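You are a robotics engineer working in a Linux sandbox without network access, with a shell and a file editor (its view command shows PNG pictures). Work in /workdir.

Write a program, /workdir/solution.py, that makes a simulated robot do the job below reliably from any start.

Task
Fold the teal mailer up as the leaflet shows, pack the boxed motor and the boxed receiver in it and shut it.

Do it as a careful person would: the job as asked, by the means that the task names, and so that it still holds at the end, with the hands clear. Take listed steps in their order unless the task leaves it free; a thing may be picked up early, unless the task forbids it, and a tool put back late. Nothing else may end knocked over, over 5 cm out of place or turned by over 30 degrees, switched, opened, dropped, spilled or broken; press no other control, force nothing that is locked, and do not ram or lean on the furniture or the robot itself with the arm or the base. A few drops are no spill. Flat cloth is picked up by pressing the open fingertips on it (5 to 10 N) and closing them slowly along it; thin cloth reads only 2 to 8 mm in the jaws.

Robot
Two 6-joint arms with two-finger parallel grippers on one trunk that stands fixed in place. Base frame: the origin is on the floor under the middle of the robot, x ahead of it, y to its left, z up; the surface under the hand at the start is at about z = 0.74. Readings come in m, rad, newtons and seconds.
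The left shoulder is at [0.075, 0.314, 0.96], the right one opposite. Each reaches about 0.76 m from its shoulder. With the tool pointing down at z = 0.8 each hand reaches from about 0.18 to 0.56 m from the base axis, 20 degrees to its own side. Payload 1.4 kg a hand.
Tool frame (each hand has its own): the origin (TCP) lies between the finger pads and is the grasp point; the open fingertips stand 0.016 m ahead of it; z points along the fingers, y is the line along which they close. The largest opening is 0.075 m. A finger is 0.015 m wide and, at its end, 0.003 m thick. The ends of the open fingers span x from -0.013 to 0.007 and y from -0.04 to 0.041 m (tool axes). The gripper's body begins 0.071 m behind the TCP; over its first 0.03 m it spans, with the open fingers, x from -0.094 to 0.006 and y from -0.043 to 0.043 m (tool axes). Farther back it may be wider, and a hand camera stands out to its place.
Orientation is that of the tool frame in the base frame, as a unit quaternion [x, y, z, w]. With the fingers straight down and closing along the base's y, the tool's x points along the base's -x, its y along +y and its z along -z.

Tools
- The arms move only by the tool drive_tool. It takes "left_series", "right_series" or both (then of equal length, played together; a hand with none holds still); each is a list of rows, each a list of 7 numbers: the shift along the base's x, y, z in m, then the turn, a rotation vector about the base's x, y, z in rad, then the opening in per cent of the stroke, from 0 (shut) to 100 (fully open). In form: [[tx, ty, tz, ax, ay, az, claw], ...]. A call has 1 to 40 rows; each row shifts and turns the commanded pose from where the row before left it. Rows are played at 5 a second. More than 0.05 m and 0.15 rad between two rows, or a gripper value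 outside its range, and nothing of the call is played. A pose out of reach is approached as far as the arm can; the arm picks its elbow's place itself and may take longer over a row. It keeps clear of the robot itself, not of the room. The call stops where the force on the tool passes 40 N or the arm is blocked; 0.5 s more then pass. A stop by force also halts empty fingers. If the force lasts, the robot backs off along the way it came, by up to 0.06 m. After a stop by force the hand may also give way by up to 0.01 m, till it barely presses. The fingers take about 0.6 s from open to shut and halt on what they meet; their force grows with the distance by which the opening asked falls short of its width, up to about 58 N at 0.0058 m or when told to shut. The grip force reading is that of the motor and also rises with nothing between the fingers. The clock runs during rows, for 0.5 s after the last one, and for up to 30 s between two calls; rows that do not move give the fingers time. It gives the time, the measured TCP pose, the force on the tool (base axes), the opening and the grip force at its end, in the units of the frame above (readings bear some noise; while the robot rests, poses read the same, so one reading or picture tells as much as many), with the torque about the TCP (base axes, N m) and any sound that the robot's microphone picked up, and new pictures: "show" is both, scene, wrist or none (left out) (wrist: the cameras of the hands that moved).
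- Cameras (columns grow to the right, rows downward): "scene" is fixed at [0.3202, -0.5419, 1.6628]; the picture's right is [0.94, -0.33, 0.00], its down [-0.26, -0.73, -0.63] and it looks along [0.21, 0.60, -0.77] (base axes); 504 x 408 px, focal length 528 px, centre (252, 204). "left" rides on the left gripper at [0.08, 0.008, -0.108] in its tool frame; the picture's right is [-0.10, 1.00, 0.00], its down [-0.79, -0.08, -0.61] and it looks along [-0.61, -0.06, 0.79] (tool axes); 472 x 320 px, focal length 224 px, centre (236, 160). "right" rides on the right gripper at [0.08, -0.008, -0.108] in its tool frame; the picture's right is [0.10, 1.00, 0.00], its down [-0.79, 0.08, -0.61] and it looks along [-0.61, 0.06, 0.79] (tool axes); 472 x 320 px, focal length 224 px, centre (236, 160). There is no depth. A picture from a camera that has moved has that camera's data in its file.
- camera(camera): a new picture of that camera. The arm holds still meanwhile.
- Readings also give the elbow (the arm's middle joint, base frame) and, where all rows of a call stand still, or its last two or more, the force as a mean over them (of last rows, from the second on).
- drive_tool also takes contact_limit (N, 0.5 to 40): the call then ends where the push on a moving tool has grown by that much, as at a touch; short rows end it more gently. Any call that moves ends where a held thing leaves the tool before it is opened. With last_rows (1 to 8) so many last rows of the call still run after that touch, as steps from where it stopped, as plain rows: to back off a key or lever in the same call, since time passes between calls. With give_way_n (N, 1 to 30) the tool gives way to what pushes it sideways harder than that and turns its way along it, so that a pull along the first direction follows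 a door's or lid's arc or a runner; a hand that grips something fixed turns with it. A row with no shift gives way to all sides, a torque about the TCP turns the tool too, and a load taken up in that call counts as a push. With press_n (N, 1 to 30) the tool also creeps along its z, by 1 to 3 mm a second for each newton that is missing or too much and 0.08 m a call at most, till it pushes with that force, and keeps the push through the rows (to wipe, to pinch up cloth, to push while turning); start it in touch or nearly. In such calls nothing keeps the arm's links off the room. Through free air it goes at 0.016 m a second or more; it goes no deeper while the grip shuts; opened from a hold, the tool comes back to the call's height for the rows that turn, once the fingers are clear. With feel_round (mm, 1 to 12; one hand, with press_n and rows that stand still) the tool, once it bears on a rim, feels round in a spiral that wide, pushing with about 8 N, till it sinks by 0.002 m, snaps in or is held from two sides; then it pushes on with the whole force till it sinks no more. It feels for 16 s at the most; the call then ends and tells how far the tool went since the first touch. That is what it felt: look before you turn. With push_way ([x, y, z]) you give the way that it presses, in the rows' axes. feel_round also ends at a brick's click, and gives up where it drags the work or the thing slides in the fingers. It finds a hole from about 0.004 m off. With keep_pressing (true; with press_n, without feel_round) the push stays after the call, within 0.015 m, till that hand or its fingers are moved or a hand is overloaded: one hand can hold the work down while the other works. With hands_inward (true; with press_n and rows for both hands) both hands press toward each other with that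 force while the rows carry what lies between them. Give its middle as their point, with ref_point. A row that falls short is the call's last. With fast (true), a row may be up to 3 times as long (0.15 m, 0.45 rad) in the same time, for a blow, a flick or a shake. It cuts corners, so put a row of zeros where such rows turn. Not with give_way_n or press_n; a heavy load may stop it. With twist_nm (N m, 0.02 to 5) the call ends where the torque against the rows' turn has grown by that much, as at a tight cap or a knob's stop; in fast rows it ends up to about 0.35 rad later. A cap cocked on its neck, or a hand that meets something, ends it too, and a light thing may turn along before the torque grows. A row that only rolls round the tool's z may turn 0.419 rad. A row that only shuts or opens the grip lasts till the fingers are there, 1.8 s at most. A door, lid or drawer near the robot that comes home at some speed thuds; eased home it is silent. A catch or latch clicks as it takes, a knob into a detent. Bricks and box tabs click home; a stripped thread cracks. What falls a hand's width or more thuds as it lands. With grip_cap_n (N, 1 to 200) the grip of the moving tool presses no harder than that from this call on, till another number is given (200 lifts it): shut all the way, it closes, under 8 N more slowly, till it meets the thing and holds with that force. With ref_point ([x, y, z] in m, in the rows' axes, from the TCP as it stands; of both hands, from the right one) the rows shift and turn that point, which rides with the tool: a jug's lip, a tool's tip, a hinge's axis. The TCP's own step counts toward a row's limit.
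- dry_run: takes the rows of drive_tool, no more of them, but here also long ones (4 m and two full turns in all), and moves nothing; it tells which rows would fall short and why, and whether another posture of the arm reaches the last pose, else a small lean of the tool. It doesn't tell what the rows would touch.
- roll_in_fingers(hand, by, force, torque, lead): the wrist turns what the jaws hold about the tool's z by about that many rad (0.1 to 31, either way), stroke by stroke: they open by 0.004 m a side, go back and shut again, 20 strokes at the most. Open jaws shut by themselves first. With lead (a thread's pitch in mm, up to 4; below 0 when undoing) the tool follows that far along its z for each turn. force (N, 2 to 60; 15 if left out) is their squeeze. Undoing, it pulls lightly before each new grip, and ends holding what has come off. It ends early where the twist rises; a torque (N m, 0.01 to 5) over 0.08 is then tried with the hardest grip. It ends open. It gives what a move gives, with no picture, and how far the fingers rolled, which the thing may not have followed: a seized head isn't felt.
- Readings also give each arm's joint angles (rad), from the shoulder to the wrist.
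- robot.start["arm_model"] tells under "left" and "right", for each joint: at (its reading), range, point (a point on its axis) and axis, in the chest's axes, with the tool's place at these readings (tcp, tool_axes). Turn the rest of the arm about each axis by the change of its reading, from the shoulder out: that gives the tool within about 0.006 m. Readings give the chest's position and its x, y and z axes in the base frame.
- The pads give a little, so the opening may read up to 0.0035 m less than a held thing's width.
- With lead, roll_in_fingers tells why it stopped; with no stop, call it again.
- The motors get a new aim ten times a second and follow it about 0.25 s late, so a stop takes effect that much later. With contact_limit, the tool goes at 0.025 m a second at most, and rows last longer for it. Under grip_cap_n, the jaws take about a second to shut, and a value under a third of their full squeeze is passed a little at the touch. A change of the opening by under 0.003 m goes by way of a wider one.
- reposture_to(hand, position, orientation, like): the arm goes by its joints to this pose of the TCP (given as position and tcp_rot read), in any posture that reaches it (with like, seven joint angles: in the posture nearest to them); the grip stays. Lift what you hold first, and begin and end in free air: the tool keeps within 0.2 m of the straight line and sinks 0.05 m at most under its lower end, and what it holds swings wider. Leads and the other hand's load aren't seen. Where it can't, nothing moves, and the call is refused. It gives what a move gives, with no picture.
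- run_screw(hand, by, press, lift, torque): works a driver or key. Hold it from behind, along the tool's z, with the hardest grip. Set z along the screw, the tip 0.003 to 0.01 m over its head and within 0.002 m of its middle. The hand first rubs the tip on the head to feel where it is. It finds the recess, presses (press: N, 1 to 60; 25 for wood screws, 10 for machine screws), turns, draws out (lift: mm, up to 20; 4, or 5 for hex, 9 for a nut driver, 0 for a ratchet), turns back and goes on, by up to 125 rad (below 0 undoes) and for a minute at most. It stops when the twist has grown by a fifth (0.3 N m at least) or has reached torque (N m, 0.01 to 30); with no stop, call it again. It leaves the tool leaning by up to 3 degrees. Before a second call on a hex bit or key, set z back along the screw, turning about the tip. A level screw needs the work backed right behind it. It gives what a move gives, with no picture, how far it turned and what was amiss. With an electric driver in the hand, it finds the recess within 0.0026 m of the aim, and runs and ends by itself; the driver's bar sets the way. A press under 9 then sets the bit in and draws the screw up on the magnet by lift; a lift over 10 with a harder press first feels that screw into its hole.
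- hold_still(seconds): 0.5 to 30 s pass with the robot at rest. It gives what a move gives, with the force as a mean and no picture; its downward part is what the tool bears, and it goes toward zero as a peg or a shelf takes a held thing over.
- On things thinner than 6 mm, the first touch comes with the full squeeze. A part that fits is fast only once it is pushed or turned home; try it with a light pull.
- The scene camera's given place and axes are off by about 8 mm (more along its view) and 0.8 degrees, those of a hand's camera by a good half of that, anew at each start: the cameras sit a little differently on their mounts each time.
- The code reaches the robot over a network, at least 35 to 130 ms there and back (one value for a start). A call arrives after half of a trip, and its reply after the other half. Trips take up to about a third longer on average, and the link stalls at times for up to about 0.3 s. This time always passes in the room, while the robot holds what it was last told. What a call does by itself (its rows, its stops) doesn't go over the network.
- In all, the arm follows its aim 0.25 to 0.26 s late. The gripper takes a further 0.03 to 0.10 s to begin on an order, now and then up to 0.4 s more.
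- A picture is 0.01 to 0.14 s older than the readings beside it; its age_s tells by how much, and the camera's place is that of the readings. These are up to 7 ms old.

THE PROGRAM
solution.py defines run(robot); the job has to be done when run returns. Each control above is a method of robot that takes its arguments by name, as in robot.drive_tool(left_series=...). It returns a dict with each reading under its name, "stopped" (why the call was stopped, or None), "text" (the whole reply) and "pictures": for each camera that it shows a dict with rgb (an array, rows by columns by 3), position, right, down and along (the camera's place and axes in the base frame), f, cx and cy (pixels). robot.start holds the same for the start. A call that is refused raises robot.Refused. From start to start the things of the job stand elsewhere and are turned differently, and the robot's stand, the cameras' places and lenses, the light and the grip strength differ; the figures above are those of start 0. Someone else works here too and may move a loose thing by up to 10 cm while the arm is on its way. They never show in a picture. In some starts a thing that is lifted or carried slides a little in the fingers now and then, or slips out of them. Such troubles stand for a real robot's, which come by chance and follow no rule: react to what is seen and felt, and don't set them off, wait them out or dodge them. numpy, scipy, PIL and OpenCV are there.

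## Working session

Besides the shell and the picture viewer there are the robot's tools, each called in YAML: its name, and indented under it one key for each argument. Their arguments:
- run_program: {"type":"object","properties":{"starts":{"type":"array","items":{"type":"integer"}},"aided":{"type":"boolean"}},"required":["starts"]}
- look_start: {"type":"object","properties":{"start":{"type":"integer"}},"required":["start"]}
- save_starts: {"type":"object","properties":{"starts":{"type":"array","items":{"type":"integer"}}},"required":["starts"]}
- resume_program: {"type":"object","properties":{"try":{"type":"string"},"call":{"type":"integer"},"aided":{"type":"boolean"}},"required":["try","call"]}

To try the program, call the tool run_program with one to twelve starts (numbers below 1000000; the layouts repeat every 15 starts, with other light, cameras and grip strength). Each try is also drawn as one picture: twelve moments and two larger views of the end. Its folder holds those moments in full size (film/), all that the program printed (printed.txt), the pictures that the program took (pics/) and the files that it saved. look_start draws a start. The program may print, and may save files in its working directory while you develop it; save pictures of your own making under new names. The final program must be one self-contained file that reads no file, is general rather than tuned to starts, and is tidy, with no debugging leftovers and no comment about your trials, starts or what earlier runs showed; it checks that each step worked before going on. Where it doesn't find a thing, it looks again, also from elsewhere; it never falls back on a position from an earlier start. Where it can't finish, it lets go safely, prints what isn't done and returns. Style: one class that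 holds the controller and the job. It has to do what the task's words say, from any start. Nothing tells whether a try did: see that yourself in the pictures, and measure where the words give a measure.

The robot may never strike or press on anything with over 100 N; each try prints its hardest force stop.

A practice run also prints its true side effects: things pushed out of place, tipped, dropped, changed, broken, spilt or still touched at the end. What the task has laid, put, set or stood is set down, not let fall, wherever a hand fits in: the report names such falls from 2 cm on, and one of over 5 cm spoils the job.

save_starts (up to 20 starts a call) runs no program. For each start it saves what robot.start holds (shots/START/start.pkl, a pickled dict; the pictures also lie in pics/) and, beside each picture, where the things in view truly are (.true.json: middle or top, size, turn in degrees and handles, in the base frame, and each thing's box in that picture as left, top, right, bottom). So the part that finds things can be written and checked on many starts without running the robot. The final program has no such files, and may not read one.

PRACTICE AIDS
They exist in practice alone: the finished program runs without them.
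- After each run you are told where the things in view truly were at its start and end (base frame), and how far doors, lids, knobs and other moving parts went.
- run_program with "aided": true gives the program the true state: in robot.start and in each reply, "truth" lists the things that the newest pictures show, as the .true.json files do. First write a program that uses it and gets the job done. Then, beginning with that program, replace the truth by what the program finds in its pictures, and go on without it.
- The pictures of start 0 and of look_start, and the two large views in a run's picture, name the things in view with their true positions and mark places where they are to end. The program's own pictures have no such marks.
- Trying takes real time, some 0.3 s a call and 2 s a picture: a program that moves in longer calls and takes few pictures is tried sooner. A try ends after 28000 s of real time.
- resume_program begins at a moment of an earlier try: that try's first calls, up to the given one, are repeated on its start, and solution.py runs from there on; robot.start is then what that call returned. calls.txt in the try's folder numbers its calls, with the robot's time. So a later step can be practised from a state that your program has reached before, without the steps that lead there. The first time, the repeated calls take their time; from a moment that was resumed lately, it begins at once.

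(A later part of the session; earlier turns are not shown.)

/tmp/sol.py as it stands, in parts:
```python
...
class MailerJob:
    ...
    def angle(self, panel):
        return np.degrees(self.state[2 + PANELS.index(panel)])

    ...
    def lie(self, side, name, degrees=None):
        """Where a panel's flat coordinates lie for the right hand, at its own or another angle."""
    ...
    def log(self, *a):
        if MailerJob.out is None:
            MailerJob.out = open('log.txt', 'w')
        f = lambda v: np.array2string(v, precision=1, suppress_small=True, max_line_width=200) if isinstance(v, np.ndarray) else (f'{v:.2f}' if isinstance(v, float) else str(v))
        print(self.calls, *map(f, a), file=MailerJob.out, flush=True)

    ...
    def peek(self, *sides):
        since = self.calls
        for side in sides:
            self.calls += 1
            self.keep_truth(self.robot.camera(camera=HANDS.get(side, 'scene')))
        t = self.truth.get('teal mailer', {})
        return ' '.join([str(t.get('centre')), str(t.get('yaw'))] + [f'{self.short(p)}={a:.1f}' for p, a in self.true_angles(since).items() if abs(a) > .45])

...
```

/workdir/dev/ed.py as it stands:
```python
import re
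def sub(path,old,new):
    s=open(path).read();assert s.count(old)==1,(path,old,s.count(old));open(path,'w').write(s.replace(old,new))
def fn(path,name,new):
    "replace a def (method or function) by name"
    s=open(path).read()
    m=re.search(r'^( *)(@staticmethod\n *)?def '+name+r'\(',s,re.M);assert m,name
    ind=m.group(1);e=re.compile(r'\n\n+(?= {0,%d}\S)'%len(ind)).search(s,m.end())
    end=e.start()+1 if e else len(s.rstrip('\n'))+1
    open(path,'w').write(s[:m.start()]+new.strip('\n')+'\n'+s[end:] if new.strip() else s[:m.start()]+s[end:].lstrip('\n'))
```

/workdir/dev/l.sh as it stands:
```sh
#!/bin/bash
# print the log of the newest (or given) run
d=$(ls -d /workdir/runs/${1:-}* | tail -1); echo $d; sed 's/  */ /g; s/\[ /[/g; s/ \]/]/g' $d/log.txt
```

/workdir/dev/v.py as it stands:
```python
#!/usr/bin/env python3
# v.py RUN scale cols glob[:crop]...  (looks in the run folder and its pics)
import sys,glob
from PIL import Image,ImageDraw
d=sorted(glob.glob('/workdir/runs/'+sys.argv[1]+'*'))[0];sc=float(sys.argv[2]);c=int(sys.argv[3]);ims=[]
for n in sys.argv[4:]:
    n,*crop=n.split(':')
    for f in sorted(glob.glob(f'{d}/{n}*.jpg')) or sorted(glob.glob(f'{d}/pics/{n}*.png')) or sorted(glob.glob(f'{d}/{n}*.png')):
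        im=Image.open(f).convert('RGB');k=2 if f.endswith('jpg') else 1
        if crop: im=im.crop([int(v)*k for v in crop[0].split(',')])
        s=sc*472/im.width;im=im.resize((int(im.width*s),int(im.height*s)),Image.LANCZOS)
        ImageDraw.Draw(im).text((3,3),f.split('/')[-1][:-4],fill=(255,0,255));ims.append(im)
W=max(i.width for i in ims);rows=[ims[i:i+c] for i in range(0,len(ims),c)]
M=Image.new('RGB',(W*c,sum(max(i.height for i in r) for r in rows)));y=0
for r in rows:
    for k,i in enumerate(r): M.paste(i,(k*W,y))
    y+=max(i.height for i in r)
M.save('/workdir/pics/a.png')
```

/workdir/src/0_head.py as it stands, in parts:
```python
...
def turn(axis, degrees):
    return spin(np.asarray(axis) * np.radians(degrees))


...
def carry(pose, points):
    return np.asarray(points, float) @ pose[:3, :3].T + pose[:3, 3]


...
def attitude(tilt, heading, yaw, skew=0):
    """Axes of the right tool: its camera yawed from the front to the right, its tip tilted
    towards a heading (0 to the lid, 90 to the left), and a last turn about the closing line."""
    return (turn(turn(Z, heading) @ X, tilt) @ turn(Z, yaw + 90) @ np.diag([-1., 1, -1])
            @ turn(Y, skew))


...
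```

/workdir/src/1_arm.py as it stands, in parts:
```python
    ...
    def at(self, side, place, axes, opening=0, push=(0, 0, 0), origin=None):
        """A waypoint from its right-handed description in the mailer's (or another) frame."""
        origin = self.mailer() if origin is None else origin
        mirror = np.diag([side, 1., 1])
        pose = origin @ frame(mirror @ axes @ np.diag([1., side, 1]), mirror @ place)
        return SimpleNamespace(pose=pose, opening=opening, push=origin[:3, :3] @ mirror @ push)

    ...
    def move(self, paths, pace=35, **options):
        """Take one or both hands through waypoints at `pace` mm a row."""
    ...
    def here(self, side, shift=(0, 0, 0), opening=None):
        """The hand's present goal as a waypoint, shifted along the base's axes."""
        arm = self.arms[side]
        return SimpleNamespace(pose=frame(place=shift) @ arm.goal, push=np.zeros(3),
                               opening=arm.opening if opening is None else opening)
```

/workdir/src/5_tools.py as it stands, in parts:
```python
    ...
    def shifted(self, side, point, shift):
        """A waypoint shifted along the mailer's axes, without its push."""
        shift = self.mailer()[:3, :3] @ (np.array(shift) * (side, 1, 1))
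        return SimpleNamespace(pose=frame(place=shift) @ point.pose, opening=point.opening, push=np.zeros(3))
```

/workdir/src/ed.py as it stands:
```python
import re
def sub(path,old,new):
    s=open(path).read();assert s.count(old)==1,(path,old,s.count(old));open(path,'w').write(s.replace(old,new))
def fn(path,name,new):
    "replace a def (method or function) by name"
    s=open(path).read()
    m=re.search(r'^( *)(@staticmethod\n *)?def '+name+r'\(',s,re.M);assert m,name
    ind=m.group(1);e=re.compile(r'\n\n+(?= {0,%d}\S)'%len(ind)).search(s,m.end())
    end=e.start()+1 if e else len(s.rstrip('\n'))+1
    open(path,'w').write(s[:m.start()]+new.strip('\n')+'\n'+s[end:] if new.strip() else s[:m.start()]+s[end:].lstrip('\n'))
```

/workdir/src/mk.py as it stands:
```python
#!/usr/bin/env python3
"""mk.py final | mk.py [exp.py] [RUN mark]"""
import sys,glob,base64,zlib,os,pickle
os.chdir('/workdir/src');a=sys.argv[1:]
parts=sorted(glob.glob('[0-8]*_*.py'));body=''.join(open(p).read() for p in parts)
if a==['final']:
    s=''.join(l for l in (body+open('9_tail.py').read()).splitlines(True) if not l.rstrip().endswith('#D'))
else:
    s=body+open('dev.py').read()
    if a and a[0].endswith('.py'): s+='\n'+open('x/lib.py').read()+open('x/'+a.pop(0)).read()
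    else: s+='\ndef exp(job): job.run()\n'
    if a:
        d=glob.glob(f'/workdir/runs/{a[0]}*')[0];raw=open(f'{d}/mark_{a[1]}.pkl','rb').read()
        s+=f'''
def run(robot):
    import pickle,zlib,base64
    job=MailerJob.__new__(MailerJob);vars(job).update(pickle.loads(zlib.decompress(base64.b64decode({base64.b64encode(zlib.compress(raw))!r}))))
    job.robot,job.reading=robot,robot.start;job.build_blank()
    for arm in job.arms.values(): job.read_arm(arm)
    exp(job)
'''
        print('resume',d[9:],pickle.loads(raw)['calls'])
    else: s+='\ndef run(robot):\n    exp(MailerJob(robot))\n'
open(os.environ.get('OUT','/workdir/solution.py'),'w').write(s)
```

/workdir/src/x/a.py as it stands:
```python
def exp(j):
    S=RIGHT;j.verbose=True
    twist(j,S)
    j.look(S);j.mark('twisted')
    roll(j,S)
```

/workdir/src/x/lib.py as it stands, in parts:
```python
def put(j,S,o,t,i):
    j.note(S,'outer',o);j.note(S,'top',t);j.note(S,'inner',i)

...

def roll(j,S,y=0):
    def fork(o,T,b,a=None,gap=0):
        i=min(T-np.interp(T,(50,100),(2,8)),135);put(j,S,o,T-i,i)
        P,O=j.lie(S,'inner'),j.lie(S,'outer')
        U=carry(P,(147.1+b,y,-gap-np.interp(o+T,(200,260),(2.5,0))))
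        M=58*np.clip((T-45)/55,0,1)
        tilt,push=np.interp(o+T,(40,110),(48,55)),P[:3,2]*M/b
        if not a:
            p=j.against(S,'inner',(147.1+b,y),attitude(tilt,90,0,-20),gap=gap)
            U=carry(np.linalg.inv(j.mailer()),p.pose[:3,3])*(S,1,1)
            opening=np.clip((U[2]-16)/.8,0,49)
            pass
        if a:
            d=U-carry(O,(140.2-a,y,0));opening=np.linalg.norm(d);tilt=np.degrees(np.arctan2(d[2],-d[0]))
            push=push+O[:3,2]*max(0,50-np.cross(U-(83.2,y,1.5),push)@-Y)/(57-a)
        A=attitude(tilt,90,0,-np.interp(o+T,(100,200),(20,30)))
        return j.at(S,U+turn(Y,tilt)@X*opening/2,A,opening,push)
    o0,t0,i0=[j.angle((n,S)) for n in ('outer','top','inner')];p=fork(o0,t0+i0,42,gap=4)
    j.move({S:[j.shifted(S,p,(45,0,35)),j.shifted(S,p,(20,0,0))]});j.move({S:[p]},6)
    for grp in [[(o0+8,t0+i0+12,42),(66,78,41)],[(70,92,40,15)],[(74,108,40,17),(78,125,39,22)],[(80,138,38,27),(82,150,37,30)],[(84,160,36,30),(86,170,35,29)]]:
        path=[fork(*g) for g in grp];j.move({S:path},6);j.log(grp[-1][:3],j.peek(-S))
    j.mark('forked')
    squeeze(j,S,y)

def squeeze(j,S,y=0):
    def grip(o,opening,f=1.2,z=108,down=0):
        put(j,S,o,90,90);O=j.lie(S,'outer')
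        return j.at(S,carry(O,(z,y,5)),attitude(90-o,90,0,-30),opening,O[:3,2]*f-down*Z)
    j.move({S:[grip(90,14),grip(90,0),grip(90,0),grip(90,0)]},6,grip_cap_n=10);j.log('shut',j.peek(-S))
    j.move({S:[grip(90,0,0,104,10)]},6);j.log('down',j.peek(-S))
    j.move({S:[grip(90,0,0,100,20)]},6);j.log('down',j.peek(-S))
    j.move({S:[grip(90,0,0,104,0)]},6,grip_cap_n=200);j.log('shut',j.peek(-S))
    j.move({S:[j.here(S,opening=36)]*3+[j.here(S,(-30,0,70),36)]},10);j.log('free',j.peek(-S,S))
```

```bash
cd /workdir; dev/l.sh | cut -c1-220
```

```text
/workdir/runs/058_start3
79 r [202.4 -13.1 36.5] e [-0.1 -1.1 -1.3] F [-0. 0.3 0.2] w26
80 r [160.9 -14.1 55.4] e [1.5 -2.1 -2.1] F [-0.3 -0.2 0.4] w2
81 pinched [0.414, 0.0, 0.741] -91.0 Ro=28.2 Rt=7.3 Ri=6.7
82 r [160.9 -13.1 31.] e [-0.2 -1.1 1.] F [0. 0.6 -8.5] w2
83 down [0.415, -0.001, 0.742] -90.0 Rt=5.9 Ri=55.3
84 r [137.8 -12.4 34.6] e [-1.8 -0.4 2.6] F [0.4 0.3 -4.4] w2
85 twisted [0.415, -0.001, 0.741] -90.0 Rt=3.4 Ri=99.4
86 r [68.6 -12.4 95.6] e [9.1 -0.4 2.9] F [-1.3 -0.1 -1.] w2 GAP 30
87 raised [0.415, -0.001, 0.741] -90.0 Ro=87.6 Ri=29.0
88 r [107.5 -13. 117.7] e [1.4 -1. -0.] F [-0.1 0. 0.2] w30
89 LOOK [1] 0.87/106 [402.9 -2.] -90.1 d [0.5 0.3] Ro=42(42) Rt=3~5(2) Ri=50~5(49)
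89 MARK twisted t=122
90 r [170.8 -0.8 67.] e [0.6 -0.8 -0.2] F [-0.6 0.2 -0.5] w49
91 r [149. -1.1 66.6] e [-1.2 -1.1 -0.5] F [0.4 -0.2 -0.] w49
92 r [92. -1.6 65.4] e [0. -1.6 -2.1] F [-1.1 0.6 -1.3] w49
93 (66, 78, 41) [0.415, -0.001, 0.741] -90.0 Ro=65.3 Rt=4.5 Ri=70.8
94 r [84.2 -1.8 56.5] e [1. -1.8 -2.7] F [-1.4 0.5 -2.1] w49
95 (70, 92, 40) [0.415, -0.001, 0.741] -90.0 Ro=67.5 Rt=7.1 Ri=86.1
96 r [72.3 0.2 47.2] e [-2.8 0.2 3.2] F [-1.3 1.1 -2.9] w38
97 (78, 125, 39) [0.415, -0.001, 0.741] -90.0 Ro=81.9 Rt=9.2 Ri=107.4
98 r [69.5 0.8 37.3] e [-7.4 0.8 4.7] F [-1.6 1.5 -3.3] w25
99 (82, 150, 37) [0.415, -0.001, 0.741] -90.0 Ro=95.0 Rt=7.5 Ri=133.7
100 r [76.6 1.9 31.9] e [-3.5 1.9 1.8] F [-1.1 -0.3 -0.1] w13
101 (86, 170, 35) [0.415, -0.001, 0.741] -90.0 Ro=88.8 Rt=10.5 Ri=154.5
101 MARK forked t=138
102 r [79.1 2.1 31.1] e [-0.6 2.1 4.8] F [-2. 1.4 -3.4] w6
103 shut [0.415, -0.001, 0.741] -90.0 Ro=90.3 Rt=25.8 Ri=154.2
104 r [79.5 0.8 28.] e [-0.2 0.8 5.7] F [-1.3 2.2 -15.7] w6
105 down [0.415, -0.001, 0.741] -90.0 Ro=90.7 Rt=25.8 Ri=154.2
106 r [83.6 -4.3 10.8] e [3.9 -4.3 -7.5] F [0.3 -1.3 -17.8] w6
107 down [0.415, -0.001, 0.741] -90.0 Ro=90.8 Rt=26.1 Ri=153.9
108 r [81.5 2.8 17.8] e [1.8 2.8 -4.5] F [-0. -2.2 2.3] w5
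109 shut [0.415, -0.001, 0.742] -90.0 Ro=90.7 Rt=25.5 Ri=154.4
110 r [80.4 -31. 91.4] e [0.7 -1. -0.9] F [-0. -0.1 0.2] w36
112 free [0.415, -0.001, 0.741] -90.0 Ro=49.9 Rt=11.9 Ri=92.5
```

```bash
cd /workdir/src; python3 - <<'E'
from ed import *
fn('x/lib.py','twist','''
def twist(j,S,y=-12,depth=40,skew=-20):
    o,t,i=[j.angle((n,S)) for n in ('outer','top','inner')]
    def wp(o,t,i,opening=0,back=0,push=(0,0,0),lift=0):
        put(j,S,o,t,i);E=carry(j.lie(S,'inner'),(200,y,1.5));phi=max(42,o+t+i)
        A=attitude(90-phi,90,0,skew);along=turn(Y,-phi)@X;up=turn(Y,-phi)@Z
        tip=E-(depth-back)*along+up*lift
        return j.at(S,tip,A,opening,push)
    d=max(0,42-o-t-i);G=(o+d*.7,t+d*.15,i+d*.15);w=26;lift=0 if d<5 else 6
    j.move({S:[j.shifted(S,wp(o,t,i,w,depth+15,lift=lift),(15,0,25)),wp(o,t,i,w,depth+12,lift=lift)]})
    j.move({S:[wp(o,t,i,w,depth-16,lift=lift),wp(*(np.array(G)+(o,t,i))/2,w,depth-22,lift=9),wp(*G,w,depth-24,lift=9 if d>5 else 0),wp(*G,w,lift=6),wp(*G,10),wp(*G,0),wp(*G,0)]},5);j.log('pinched',j.peek(-S))
    C=lambda o,c,p:-c*turn(Y,-o)@X+p*turn(Y,-o)@Z
    j.move({S:[wp(35,14,13,push=C(35,5,0)),wp(40,35,12,push=C(40,4,.3))]},6);j.log('top',j.peek(-S))
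    j.move({S:[wp(25,70,9,push=C(25,1,0)),wp(3,97,8,push=C(3,0,-1))]},8);j.log('top',j.peek(-S))
    j.move({S:[wp(o,106-o,0,push=C(o,0,o/45)) for o in (20,40,60,80,100)]},12);j.log('outer',j.peek(-S))
    j.move({S:[wp(o,40-o*.4,0) for o in (80,60,40,20)]+[wp(0,55,2,push=(0,0,-2))]},12);j.log('down',j.peek(-S))
    j.move({S:[wp(0,45,14,push=(5,0,-20)),wp(0,5,60,push=(4,0,-22))]},6);j.log('pressed',j.peek(-S))
    j.move({S:[wp(0,3,80,push=(0,0,-20)),wp(0,3,100,push=(0,0,-18))]},8);j.log('twisted',j.peek(-S))
    j.move({S:[wp(0,52,52),wp(25,40,40),wp(25,40,40,30),wp(25,40,40,30),wp(35,35,35,30,depth+10)]},12)
    put(j,S,48,50,50)
''')
sub('x/lib.py',"i=min(T-np.interp(T,(50,100),(2,8)),135)","i=T/2")
sub('x/lib.py',"M=58*np.clip((T-45)/55,0,1)","M=58*np.clip((T-95)/100,0,1)")
sub('x/lib.py',"[[(o0+8,t0+i0+12,42),(66,78,41)],[(70,92,40,15)],[(74,108,40,17),(78,125,39,22)],[(80,138,38,27),(82,150,37,30)],[(84,160,36,30),(86,170,35,29)]]","[[(o0+8,t0+i0+2,42),(62,108,41,16)],[(68,120,40,18),(72,135,40,25)],[(74,148,40,32),(76,158,40,36)],[(76,166,40,38),(76,174,40,39)]]")
fn('x/lib.py','squeeze','''
def squeeze(j,S,y=0):
    def grip(o,opening,f=.8,z=101,down=0):
        put(j,S,o,90,90);O=j.lie(S,'outer')
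        return j.at(S,carry(O,(z,y,5)),attitude(90-o,90,0,-30),opening,O[:3,2]*f-down*Z)
    j.move({S:[grip(77,12),grip(77,0),grip(77,0),grip(77,0)]},6,grip_cap_n=8);j.log('shut',j.peek(-S))
    j.move({S:[grip(90,0)]},4);j.log('90',j.peek(-S))
    j.move({S:[grip(90,0,0,99,14)]},6);j.log('down',j.peek(-S))
    j.move({S:[grip(98,0,1,99,4)]},4);j.log('98',j.peek(-S))
    j.move({S:[grip(90,0,0,99,0)]},4)
    j.move({S:[j.here(S,opening=36)]*3+[j.here(S,(-30,0,70),36)]},10,grip_cap_n=200);j.log('free',j.peek(-S,S))
''')
E
./mk.py a.py 057 curled; ../dev/sim.py
```

```text
resume runs/057_start3 78
ok t=59
```

resume_program:
  try: "runs/057_start3"
  call: 78
  aided: true

```text
start 3: the program ran to its end; ended at 161 s after 39 calls; force stops 0; side effects: mb box is still touched; picture: runs/059_start3/film.png
truly, at the start (base frame, m): teal mailer middle [0.452, -0.034, 0.741], turned -96.0 degrees; boxed motor middle [0.39, 0.242, 0.75], turned 45.0 degrees; teal mailer inside top [0.456, -0.034, 0.743], turned -96.0 degrees; boxed receiver middle [0.404, -0.3, 0.748], turned 23.0 degrees; teal mailer right front ear middle [0.371, -0.125, 0.741], turned to -0.0 degrees (shut 90.0, open 0.0); teal mailer right inner wall middle [0.434, -0.208, 0.741], turned to -0.0 degrees (shut 90.0, open 0.0); teal mailer right wall top middle [0.437, -0.177, 0.741], turned to -0.0 degrees (shut 90.0, open 0.0); teal mailer right outer wall middle [0.441, -0.145, 0.741], turned to -0.0 degrees (shut 90.0, open 0.0); teal mailer left front ear middle [0.39, 0.072, 0.741], turned to -0.0 degrees (shut 90.0, open 0.0); teal mailer front wall middle [0.379, -0.026, 0.741], turned to 0.0 degrees (shut 90.0, open 0.0); teal mailer right back ear middle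 [0.513, -0.139, 0.741], turned to 0.0 degrees (shut 90.0, open 0.0); teal mailer left outer wall middle [0.462, 0.078, 0.741], turned to -0.0 degrees (shut 90.0, open 0.0); teal mailer left wall top middle [0.466, 0.11, 0.741], turned to -0.0 degrees (shut 90.0, open 0.0); teal mailer left inner wall middle [0.469, 0.14, 0.741], turned to -0.0 degrees (shut 90.0, open 0.0); teal mailer back wall middle [0.524, -0.041, 0.741], turned to -0.0 degrees (shut 90.0, open 0.0); teal mailer right lid wing middle [0.586, -0.14, 0.741], turned to 0.0 degrees (shut 90.0, open 0.0)
truly, at the end (base frame, m): teal mailer middle [0.418, 0.003, 0.741], turned -88.0 degrees; boxed motor middle [0.39, 0.242, 0.75], turned 45.0 degrees; teal mailer inside top [0.422, 0.003, 0.743], turned -88.0 degrees; boxed receiver middle [0.404, -0.3, 0.748], turned 23.0 degrees; teal mailer right inner wall middle [0.422, -0.096, 0.805], turned to 68.8 degrees (shut 90.0, open 0.0); teal mailer left outer wall middle [0.413, 0.115, 0.742], turned to 0.3 degrees (shut 90.0, open 0.0); teal mailer front wall middle [0.345, 0.0, 0.742], turned to 0.2 degrees (shut 90.0, open 0.0); teal mailer right wall top middle [0.423, -0.119, 0.787], turned to 32.4 degrees (shut 90.0, open 0.0); teal mailer left front ear middle [0.342, 0.099, 0.742], turned to 0.0 degrees (shut 90.0, open 0.0); teal mailer right outer wall middle [0.422, -0.099, 0.763], turned to 47.4 degrees (shut 90.0, open 0.0); teal mailer back wall middle [0.491, 0.006, 0.742], turned to 0.0 degrees (shut 90.0, open 0.0); teal mailer left back ear middle [0.485, 0.105, 0.742], turned to 0.1 degrees (shut 90.0, open 0.0); teal mailer left wall top middle [0.412, 0.147, 0.742], turned to -0.0 degrees (shut 90.0, open 0.0); teal mailer right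 front ear middle [0.35, -0.099, 0.742], turned to 0.0 degrees (shut 90.0, open 0.0); teal mailer left inner wall middle [0.411, 0.178, 0.742], turned to -0.0 degrees (shut 90.0, open 0.0); teal mailer right back ear middle [0.493, -0.093, 0.742], turned to 0.1 degrees (shut 90.0, open 0.0)
truly, parts that move: teal mailer right front ear turns from 90 (shut) to 0 (open) degrees: -0 at the start, -0 to -0 on the way, 0 at the end; teal mailer right inner wall turns from 90 (shut) to 0 (open) degrees: -0 at the start, -6.5 to 117.6 on the way, 68.8 at the end; teal mailer right wall top turns from 90 (shut) to 0 (open) degrees: -0 at the start, -0.1 to 93 on the way, 32.4 at the end; teal mailer right outer wall turns from 90 (shut) to 0 (open) degrees: -0 at the start, -0.2 to 97.2 on the way, 47.4 at the end; teal mailer left front ear turns from 90 (shut) to 0 (open) degrees: -0 at the start, -0 to -0 on the way, 0 at the end; teal mailer front wall turns from 90 (shut) to 0 (open) degrees: 0 at the start, 0 to 0.2 on the way, 0.2 at the end; teal mailer right back ear turns from 90 (shut) to 0 (open) degrees: 0 at the start, 0 to 0.1 on the way, 0.1 at the end; teal mailer left outer wall turns from 90 (shut) to 0 (open) degrees: -0 at the start, -0 to 0.3 on the way, 0.3 at the end
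```

```bash
cd /workdir; dev/l.sh | cut -c1-220
```

```text
/workdir/runs/059_start3
79 r [202.5 -13.3 36.4] e [0. -1.3 -1.3] F [-0.1 0.4 0.1] w26
80 r [148. -14.6 40.2] e [0.4 -2.6 -2.7] F [0.8 -0.6 1.] w2
81 pinched [0.415, 0.0, 0.741] -91.0 Ro=26.1 Rt=8.0 Ri=7.7
82 r [127.2 -13.1 56.9] e [-2.1 -1.1 -0.8] F [-2.8 -0.1 -1.7] w2
83 top [0.415, 0.0, 0.741] -90.0 Ro=36.8 Rt=36.0 Ri=13.9
84 r [133.9 -11. 24.5] e [-1. 1. 1.] F [0.2 0. -1.8] w2
85 top [0.415, 0.0, 0.741] -90.0 Ro=2.0 Rt=93.0 Ri=12.7
86 r [66. -12.9 78.6] e [-1.8 -0.9 1.9] F [-2. 0.7 -2.6] w2
87 outer [0.415, 0.0, 0.741] -90.0 Ro=97.2 Rt=15.6 Ri=-6.5
88 r [149.2 -13.6 18.7] e [-2. -1.6 0.8] F [0.2 0.4 -2.6] w2
89 down [0.415, 0.0, 0.741] -90.0 Rt=52.3 Ri=3.7
90 r [155.8 -16. 10.6] e [3.3 -4. -3.2] F [3.6 0.1 -21.5] w2
91 pressed [0.415, 0.0, 0.741] -90.0 Rt=0.8 Ri=63.3
92 r [142.4 -14.4 13.7] e [-1.8 -2.4 -0.7] F [0.3 0.6 -19.] w2
93 twisted [0.415, 0.0, 0.741] -90.0 Ri=103.1
94 r [115.7 -12.5 100.9] e [-0.2 -0.5 -0.5] F [0. 0.2 -0.1] w30
95 LOOK [1] 0.74/100 [403.2 -1.7] -89.9 d [0.8 0.6] Ro=19(19) Rt=27~8(27) Ri=53~8(52)
95 MARK twisted t=132
96 r [177.2 0.7 48.9] e [-0.2 0.7 0.2] F [-0.3 0.2 -0.6] w49
97 r [157.1 0.1 48.6] e [-0.3 0.1 -0.2] F [-0.4 0.6 -0.2] w49
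98 r [102.9 6.2 52.7] e [17.3 6.2 -0.3] F [-10.1 3.4 -5.7] w50
99 (62, 108, 41) [0.417, 0.002, 0.741] -88.0 Ro=37.8 Rt=43.9 Ri=69.0
100 r [96. 8.1 40.1] e [19.6 8.1 1.7] F [-7. 1.4 -4.6] w39
101 (72, 135, 40) [0.418, 0.003, 0.741] -88.0 Ro=63.5 Rt=53.0 Ri=81.0
102 r [71.6 3.3 30.8] e [-5.9 3.3 5.6] F [-1.8 0.3 -0.8] w26
103 (76, 158, 40) [0.418, 0.003, 0.741] -88.0 Ro=78.9 Rt=63.2 Ri=90.3
104 r [74.8 4.1 27.2] e [-7.1 4.1 7.] F [-2.8 1.3 -2.4] w14
105 (76, 174, 40) [0.418, 0.003, 0.741] -88.0 Ro=81.0 Rt=69.3 Ri=101.9
105 MARK forked t=147
106 r [82.1 4.5 24.6] e [-1.7 4.5 5.] F [-1.5 0.6 -2.] w8
107 shut [0.418, 0.003, 0.741] -88.0 Ro=74.2 Rt=71.2 Ri=112.2
108 r [76.8 4.4 25.3] e [-2.9 4.4 6.] F [-1.1 0.6 -2.9] w8
109 90 [0.418, 0.003, 0.741] -88.0 Ro=87.4 Rt=71.0 Ri=112.4
110 r [78.1 1.6 21.6] e [-1.6 1.6 4.3] F [-0.6 1.3 -17.1] w8
111 down [0.418, 0.003, 0.741] -88.0 Ro=87.5 Rt=70.9 Ri=112.5
112 r [73.4 4. 24.] e [-4.2 4. 7.3] F [-1.3 1.6 -8.9] w8
113 98 [0.418, 0.003, 0.741] -88.0 Ro=96.1 Rt=65.7 Ri=117.5
114 r [78.3 5.5 25.6] e [-1.4 5.5 8.3] F [-1.2 1.9 -5.1] w8
115 r [80.3 -29.7 87.5] e [0.6 0.3 0.2] F [-0.1 0.2 -0.1] w36
117 free [0.418, 0.003, 0.741] -88.0 Ro=47.4 Rt=32.4 Ri=68.8
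```

```bash
cd /workdir/src; python3 - <<'E'
from ed import *
s=open('x/lib.py').read()
a=s.index("    j.move({S:[wp(o,106-o,0,push=C(o,0,o/45))");b=s.index("def roll")
s=s[:a]+'''    j.move({S:[wp(0,55,2,push=(0,0,-2))]},12)
    j.move({S:[wp(0,45,14,push=(5,0,-20)),wp(0,5,60,push=(4,0,-21))]},6);j.log('pressed',j.peek(-S))
    j.move({S:[wp(0,3,75,push=(0,0,-18)),wp(0,3,90,push=(0,0,-16))]},8);j.log('twisted',j.peek(-S))
    j.move({S:[wp(0,40,55)]+[wp(o,(106-o)/2,(106-o)/2,push=C(o,0,o/40)) for o in (20,40,60,80,100)]},12);j.log('outer',j.peek(-S))
    j.move({S:[wp(75,14,14),wp(50,25,25),wp(50,25,25,30),wp(50,25,25,30),wp(50,25,25,30,depth+10)]},12)
    put(j,S,48,25,25)

'''+s[b:]
open('x/lib.py','w').write(s)
sub('x/lib.py',"M=58*np.clip((T-95)/100,0,1)","M=58*np.clip((T-50)/130,0,1)")
sub('x/lib.py',"[[(o0+8,t0+i0+2,42),(62,108,41,16)],[(68,120,40,18),(72,135,40,25)],[(74,148,40,32),(76,158,40,36)],[(76,166,40,38),(76,174,40,39)]]","[[(o0+8,t0+i0+8,42),(66,80,41)],[(70,95,41,16),(72,115,40,18),(74,135,40,25)],[(75,148,40,32),(76,158,40,36),(76,166,40,38)]]")
fn('x/lib.py','squeeze','''
def squeeze(j,S,y=0):
    def grip(o,opening,f=.8,z=101,down=0):
        put(j,S,o,90,90);O=j.lie(S,'outer')
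        return j.at(S,carry(O,(z,y,opening/2)),attitude(90-o,90,0,-30),opening,O[:3,2]*f-down*Z)
    j.move({S:[grip(77,15),grip(77,10.5),grip(77,10.5),grip(77,10.5)]},6);j.log('shut',j.peek(-S))
    j.move({S:[grip(90,10.5)]},4);j.log('90',j.peek(-S))
    j.move({S:[grip(102,10.5)]},4);j.log('102',j.peek(-S))
    j.move({S:[grip(102,5)]*4},4,grip_cap_n=8);j.log('cap',j.peek(-S))
    j.move({S:[grip(95,5,0,99,14)]},6);j.log('down',j.peek(-S))
    j.move({S:[grip(90,5,0,99,0)]},4)
    j.move({S:[j.here(S,opening=36)]*3+[j.here(S,(-30,0,70),36)]},10,grip_cap_n=200);j.log('free',j.peek(-S,S))
''')
E
./mk.py a.py 057 curled; ../dev/sim.py
```

```text
resume runs/057_start3 78
ok t=60
```

resume_program:
  try: "runs/057_start3"
  call: 78
  aided: true

```text
start 3: the program ran to its end; ended at 164 s after 39 calls; force stops 0; side effects: mb box is still touched; picture: runs/060_start3/film.png
truly, at the start (base frame, m): teal mailer middle [0.452, -0.034, 0.741], turned -96.0 degrees; boxed motor middle [0.39, 0.242, 0.75], turned 45.0 degrees; teal mailer inside top [0.456, -0.034, 0.743], turned -96.0 degrees; boxed receiver middle [0.404, -0.3, 0.748], turned 23.0 degrees; teal mailer right front ear middle [0.371, -0.125, 0.741], turned to -0.0 degrees (shut 90.0, open 0.0); teal mailer right inner wall middle [0.434, -0.208, 0.741], turned to -0.0 degrees (shut 90.0, open 0.0); teal mailer right wall top middle [0.437, -0.177, 0.741], turned to -0.0 degrees (shut 90.0, open 0.0); teal mailer right outer wall middle [0.441, -0.145, 0.741], turned to -0.0 degrees (shut 90.0, open 0.0); teal mailer left front ear middle [0.39, 0.072, 0.741], turned to -0.0 degrees (shut 90.0, open 0.0); teal mailer front wall middle [0.379, -0.026, 0.741], turned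 to 0.0 degrees (shut 90.0, open 0.0); teal mailer right back ear middle [0.513, -0.139, 0.741], turned to 0.0 degrees (shut 90.0, open 0.0); teal mailer left outer wall middle [0.462, 0.078, 0.741], turned to -0.0 degrees (shut 90.0, open 0.0); teal mailer left wall top middle [0.466, 0.11, 0.741], turned to -0.0 degrees (shut 90.0, open 0.0); teal mailer left inner wall middle [0.469, 0.14, 0.741], turned to -0.0 degrees (shut 90.0, open 0.0); teal mailer back wall middle [0.524, -0.041, 0.741], turned to -0.0 degrees (shut 90.0, open 0.0); teal mailer right lid wing middle [0.586, -0.14, 0.741], turned to 0.0 degrees (shut 90.0, open 0.0)
truly, at the end (base frame, m): teal mailer middle [0.409, 0.003, 0.741], turned -91.0 degrees; boxed motor middle [0.389, 0.244, 0.75], turned 45.0 degrees; teal mailer inside top [0.413, 0.003, 0.743], turned -91.0 degrees; boxed receiver middle [0.404, -0.3, 0.748], turned 23.0 degrees; teal mailer right inner wall middle [0.407, -0.082, 0.795], turned to 67.8 degrees (shut 90.0, open 0.0); teal mailer right wall top middle [0.407, -0.111, 0.792], turned to 56.0 degrees (shut 90.0, open 0.0); teal mailer left outer wall middle [0.41, 0.115, 0.742], turned to 0.5 degrees (shut 90.0, open 0.0); teal mailer right outer wall middle [0.407, -0.096, 0.765], turned to 55.0 degrees (shut 90.0, open 0.0); teal mailer front wall middle [0.336, 0.005, 0.742], turned to 0.4 degrees (shut 90.0, open 0.0); teal mailer back wall middle [0.482, 0.002, 0.742], turned to 0.0 degrees (shut 90.0, open 0.0); teal mailer left front ear middle [0.339, 0.103, 0.742], turned to 0.8 degrees (shut 90.0, open 0.0); teal mailer left back ear middle [0.481, 0.101, 0.742], turned to 0.8 degrees (shut 90.0, open 0.0); teal mailer right front ear middle [0.336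, -0.094, 0.742], turned to 0.1 degrees (shut 90.0, open 0.0); teal mailer left wall top middle [0.411, 0.147, 0.742], turned to 0.0 degrees (shut 90.0, open 0.0); teal mailer left inner wall middle [0.411, 0.178, 0.742], turned to 0.0 degrees (shut 90.0, open 0.0); teal mailer right back ear middle [0.479, -0.097, 0.742], turned to 0.1 degrees (shut 90.0, open 0.0)
truly, parts that move: teal mailer right front ear turns from 90 (shut) to 0 (open) degrees: -0 at the start, -0 to 0.1 on the way, 0.1 at the end; teal mailer right inner wall turns from 90 (shut) to 0 (open) degrees: -0 at the start, -0.6 to 121.2 on the way, 67.8 at the end; teal mailer right wall top turns from 90 (shut) to 0 (open) degrees: -0 at the start, -0 to 101.9 on the way, 56 at the end; teal mailer right outer wall turns from 90 (shut) to 0 (open) degrees: -0 at the start, -0.2 to 99.5 on the way, 55 at the end; teal mailer left front ear turns from 90 (shut) to 0 (open) degrees: -0 at the start, -0 to 0.8 on the way, 0.8 at the end; teal mailer front wall turns from 90 (shut) to 0 (open) degrees: 0 at the start, 0 to 0.4 on the way, 0.4 at the end; teal mailer right back ear turns from 90 (shut) to 0 (open) degrees: 0 at the start, 0 to 0.1 on the way, 0.1 at the end; teal mailer left outer wall turns from 90 (shut) to 0 (open) degrees: -0 at the start, -0 to 0.5 on the way, 0.5 at the end
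```

```bash
cd /workdir; dev/l.sh | cut -c1-220
```

```text
/workdir/runs/060_start3
79 r [202.1 -13.5 36.1] e [-0.3 -1.5 -1.7] F [0.4 0.2 0.7] w26
80 r [148.1 -15.7 39.7] e [0.6 -3.7 -3.2] F [0.4 -0.4 0.6] w2
81 pinched [0.414, 0.0, 0.741] -91.0 Ro=25.6 Rt=8.2 Ri=7.9
82 r [127.1 -13.9 56.9] e [-2.3 -1.9 -0.8] F [-2.9 0. -1.8] w2
83 top [0.415, 0.0, 0.741] -90.0 Ro=36.8 Rt=37.5 Ri=12.6
84 r [134.2 -11.8 24.6] e [-0.7 0.2 1.] F [0.2 0.4 -2.3] w2
85 top [0.415, 0.0, 0.741] -90.0 Ro=2.1 Rt=93.1 Ri=12.6
86 r [150.4 -13.6 18.5] e [-0.8 -1.6 0.6] F [-0.6 0.9 -3.] w2
87 r [155.3 -16.3 10.5] e [2.7 -4.3 -3.3] F [3.8 0.1 -20.2] w2
88 pressed [0.415, 0.0, 0.741] -90.0 Rt=0.9 Ri=63.3
89 r [146.3 -15.6 13.9] e [-0.1 -3.6 -0.8] F [-0. 0.6 -17.] w2
90 twisted [0.415, 0.0, 0.741] -90.0 Rt=0.6 Ri=92.3
91 r [64.8 -14. 78.5] e [-3.4 -2. 1.7] F [-1.9 0.6 -2.] w2
92 outer [0.415, 0.0, 0.742] -90.0 Ro=99.5 Rt=6.9 Ri=-0.6
93 r [110.4 -12.5 113.1] e [-0.3 -0.5 -0.6] F [0.1 0. 0.4] w30
94 LOOK [1] 0.89/89 [403.4 -1.6] -90.0 d [1. 0.7] Ro=49(48) Rt=28~5(26) Ri=24~6(25)
94 MARK twisted t=132
95 r [156.6 -0.4 73.8] e [-1.1 -0.4 -0.3] F [0.7 -0.2 0.2] w49
96 r [137. -0.2 73.9] e [-0.6 -0.2 -0.2] F [-0.1 0.5 -0.1] w49
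97 r [85.3 -0.3 69.] e [-1.7 -0.3 2.4] F [-0.4 0.5 -1.] w49
98 (66, 80, 41) [0.415, 0.0, 0.741] -90.0 Ro=71.7 Rt=32.8 Ri=31.7
99 r [69.7 2.1 42.5] e [-5.4 2.1 4.4] F [-0.9 0.9 -2.3] w39
100 (74, 135, 40) [0.415, 0.0, 0.741] -90.0 Ro=83.1 Rt=64.3 Ri=58.5
101 r [72.5 3.9 34.8] e [-7. 3.9 12.5] F [-4.9 4. -7.4] w23 stopped in row 4 (right hand): the held thing left the tool; the commanded pose is now the measured one
102 r [69.8 4.9 28.7] e [-9.7 4.9 6.4] F [-0.7 -0.7 0.1] w18
103 (76, 166, 40) [0.417, 0.008, 0.741] -91.0 Ro=75.0 Rt=92.3 Ri=64.4
103 MARK forked t=147
104 r [74.7 6.2 27.1] e [-8.8 6.2 7.5] F [-0.4 1.3 -3.7] w13
105 shut [0.417, 0.008, 0.741] -90.0 Ro=76.0 Rt=101.9 Ri=69.5
106 r [68. 7.1 28.3] e [-11.4 7.1 9.] F [0.7 -0.1 -1.] w13
107 90 [0.418, 0.009, 0.741] -90.0 Ro=88.8 Rt=75.2 Ri=96.6
108 r [64.1 7.7 27.4] e [-11.8 7.7 9.3] F [0.2 0.6 -2.7] w11
109 102 [0.418, 0.009, 0.741] -90.0 Ro=99.2 Rt=53.3 Ri=121.2
110 r [66.6 9.1 28.1] e [-11.9 9.1 9.4] F [0.3 0. -2.4] w11
111 cap [0.418, 0.009, 0.741] -90.0 Ro=98.9 Rt=53.8 Ri=121.2
112 r [79.4 -12.7 4.5] e [-1.4 -12.7 -12.7] F [1.3 -0.1 -9.6] w6
113 down [0.41, 0.003, 0.741] -90.0 Ro=93.1 Rt=67.4 Ri=115.9
114 r [80.4 -9.2 7.8] e [-1.8 -9.2 -9.5] F [1.8 -0.7 4.9] w6
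115 r [81.5 -30.7 84.9] e [-0.7 -0.7 -2.4] F [0.3 -0.3 1.] w36
117 free [0.409, 0.003, 0.741] -91.0 Ro=55.0 Rt=56.0 Ri=67.8 Lfe=0.8 Lbe=0.8 Lo=0.5
```

```bash
cd /workdir; ls runs/060_start3/pics | grep png | tr '\n' ' '; dev/v.py 060 1 3 '12[3-9]*_left:110,70,250,190' '13*_left:110,70,250,190'
```

```text
097_right.png 101_left.png 103_left.png 106_left.png 109_left.png 112_left.png 114_left.png 117_right.png 122_left.png 124_left.png 128_left.png 130_left.png 132_left.png 134_left.png 137_left.png 139_left.png 142_left.png 143_right.png 
```

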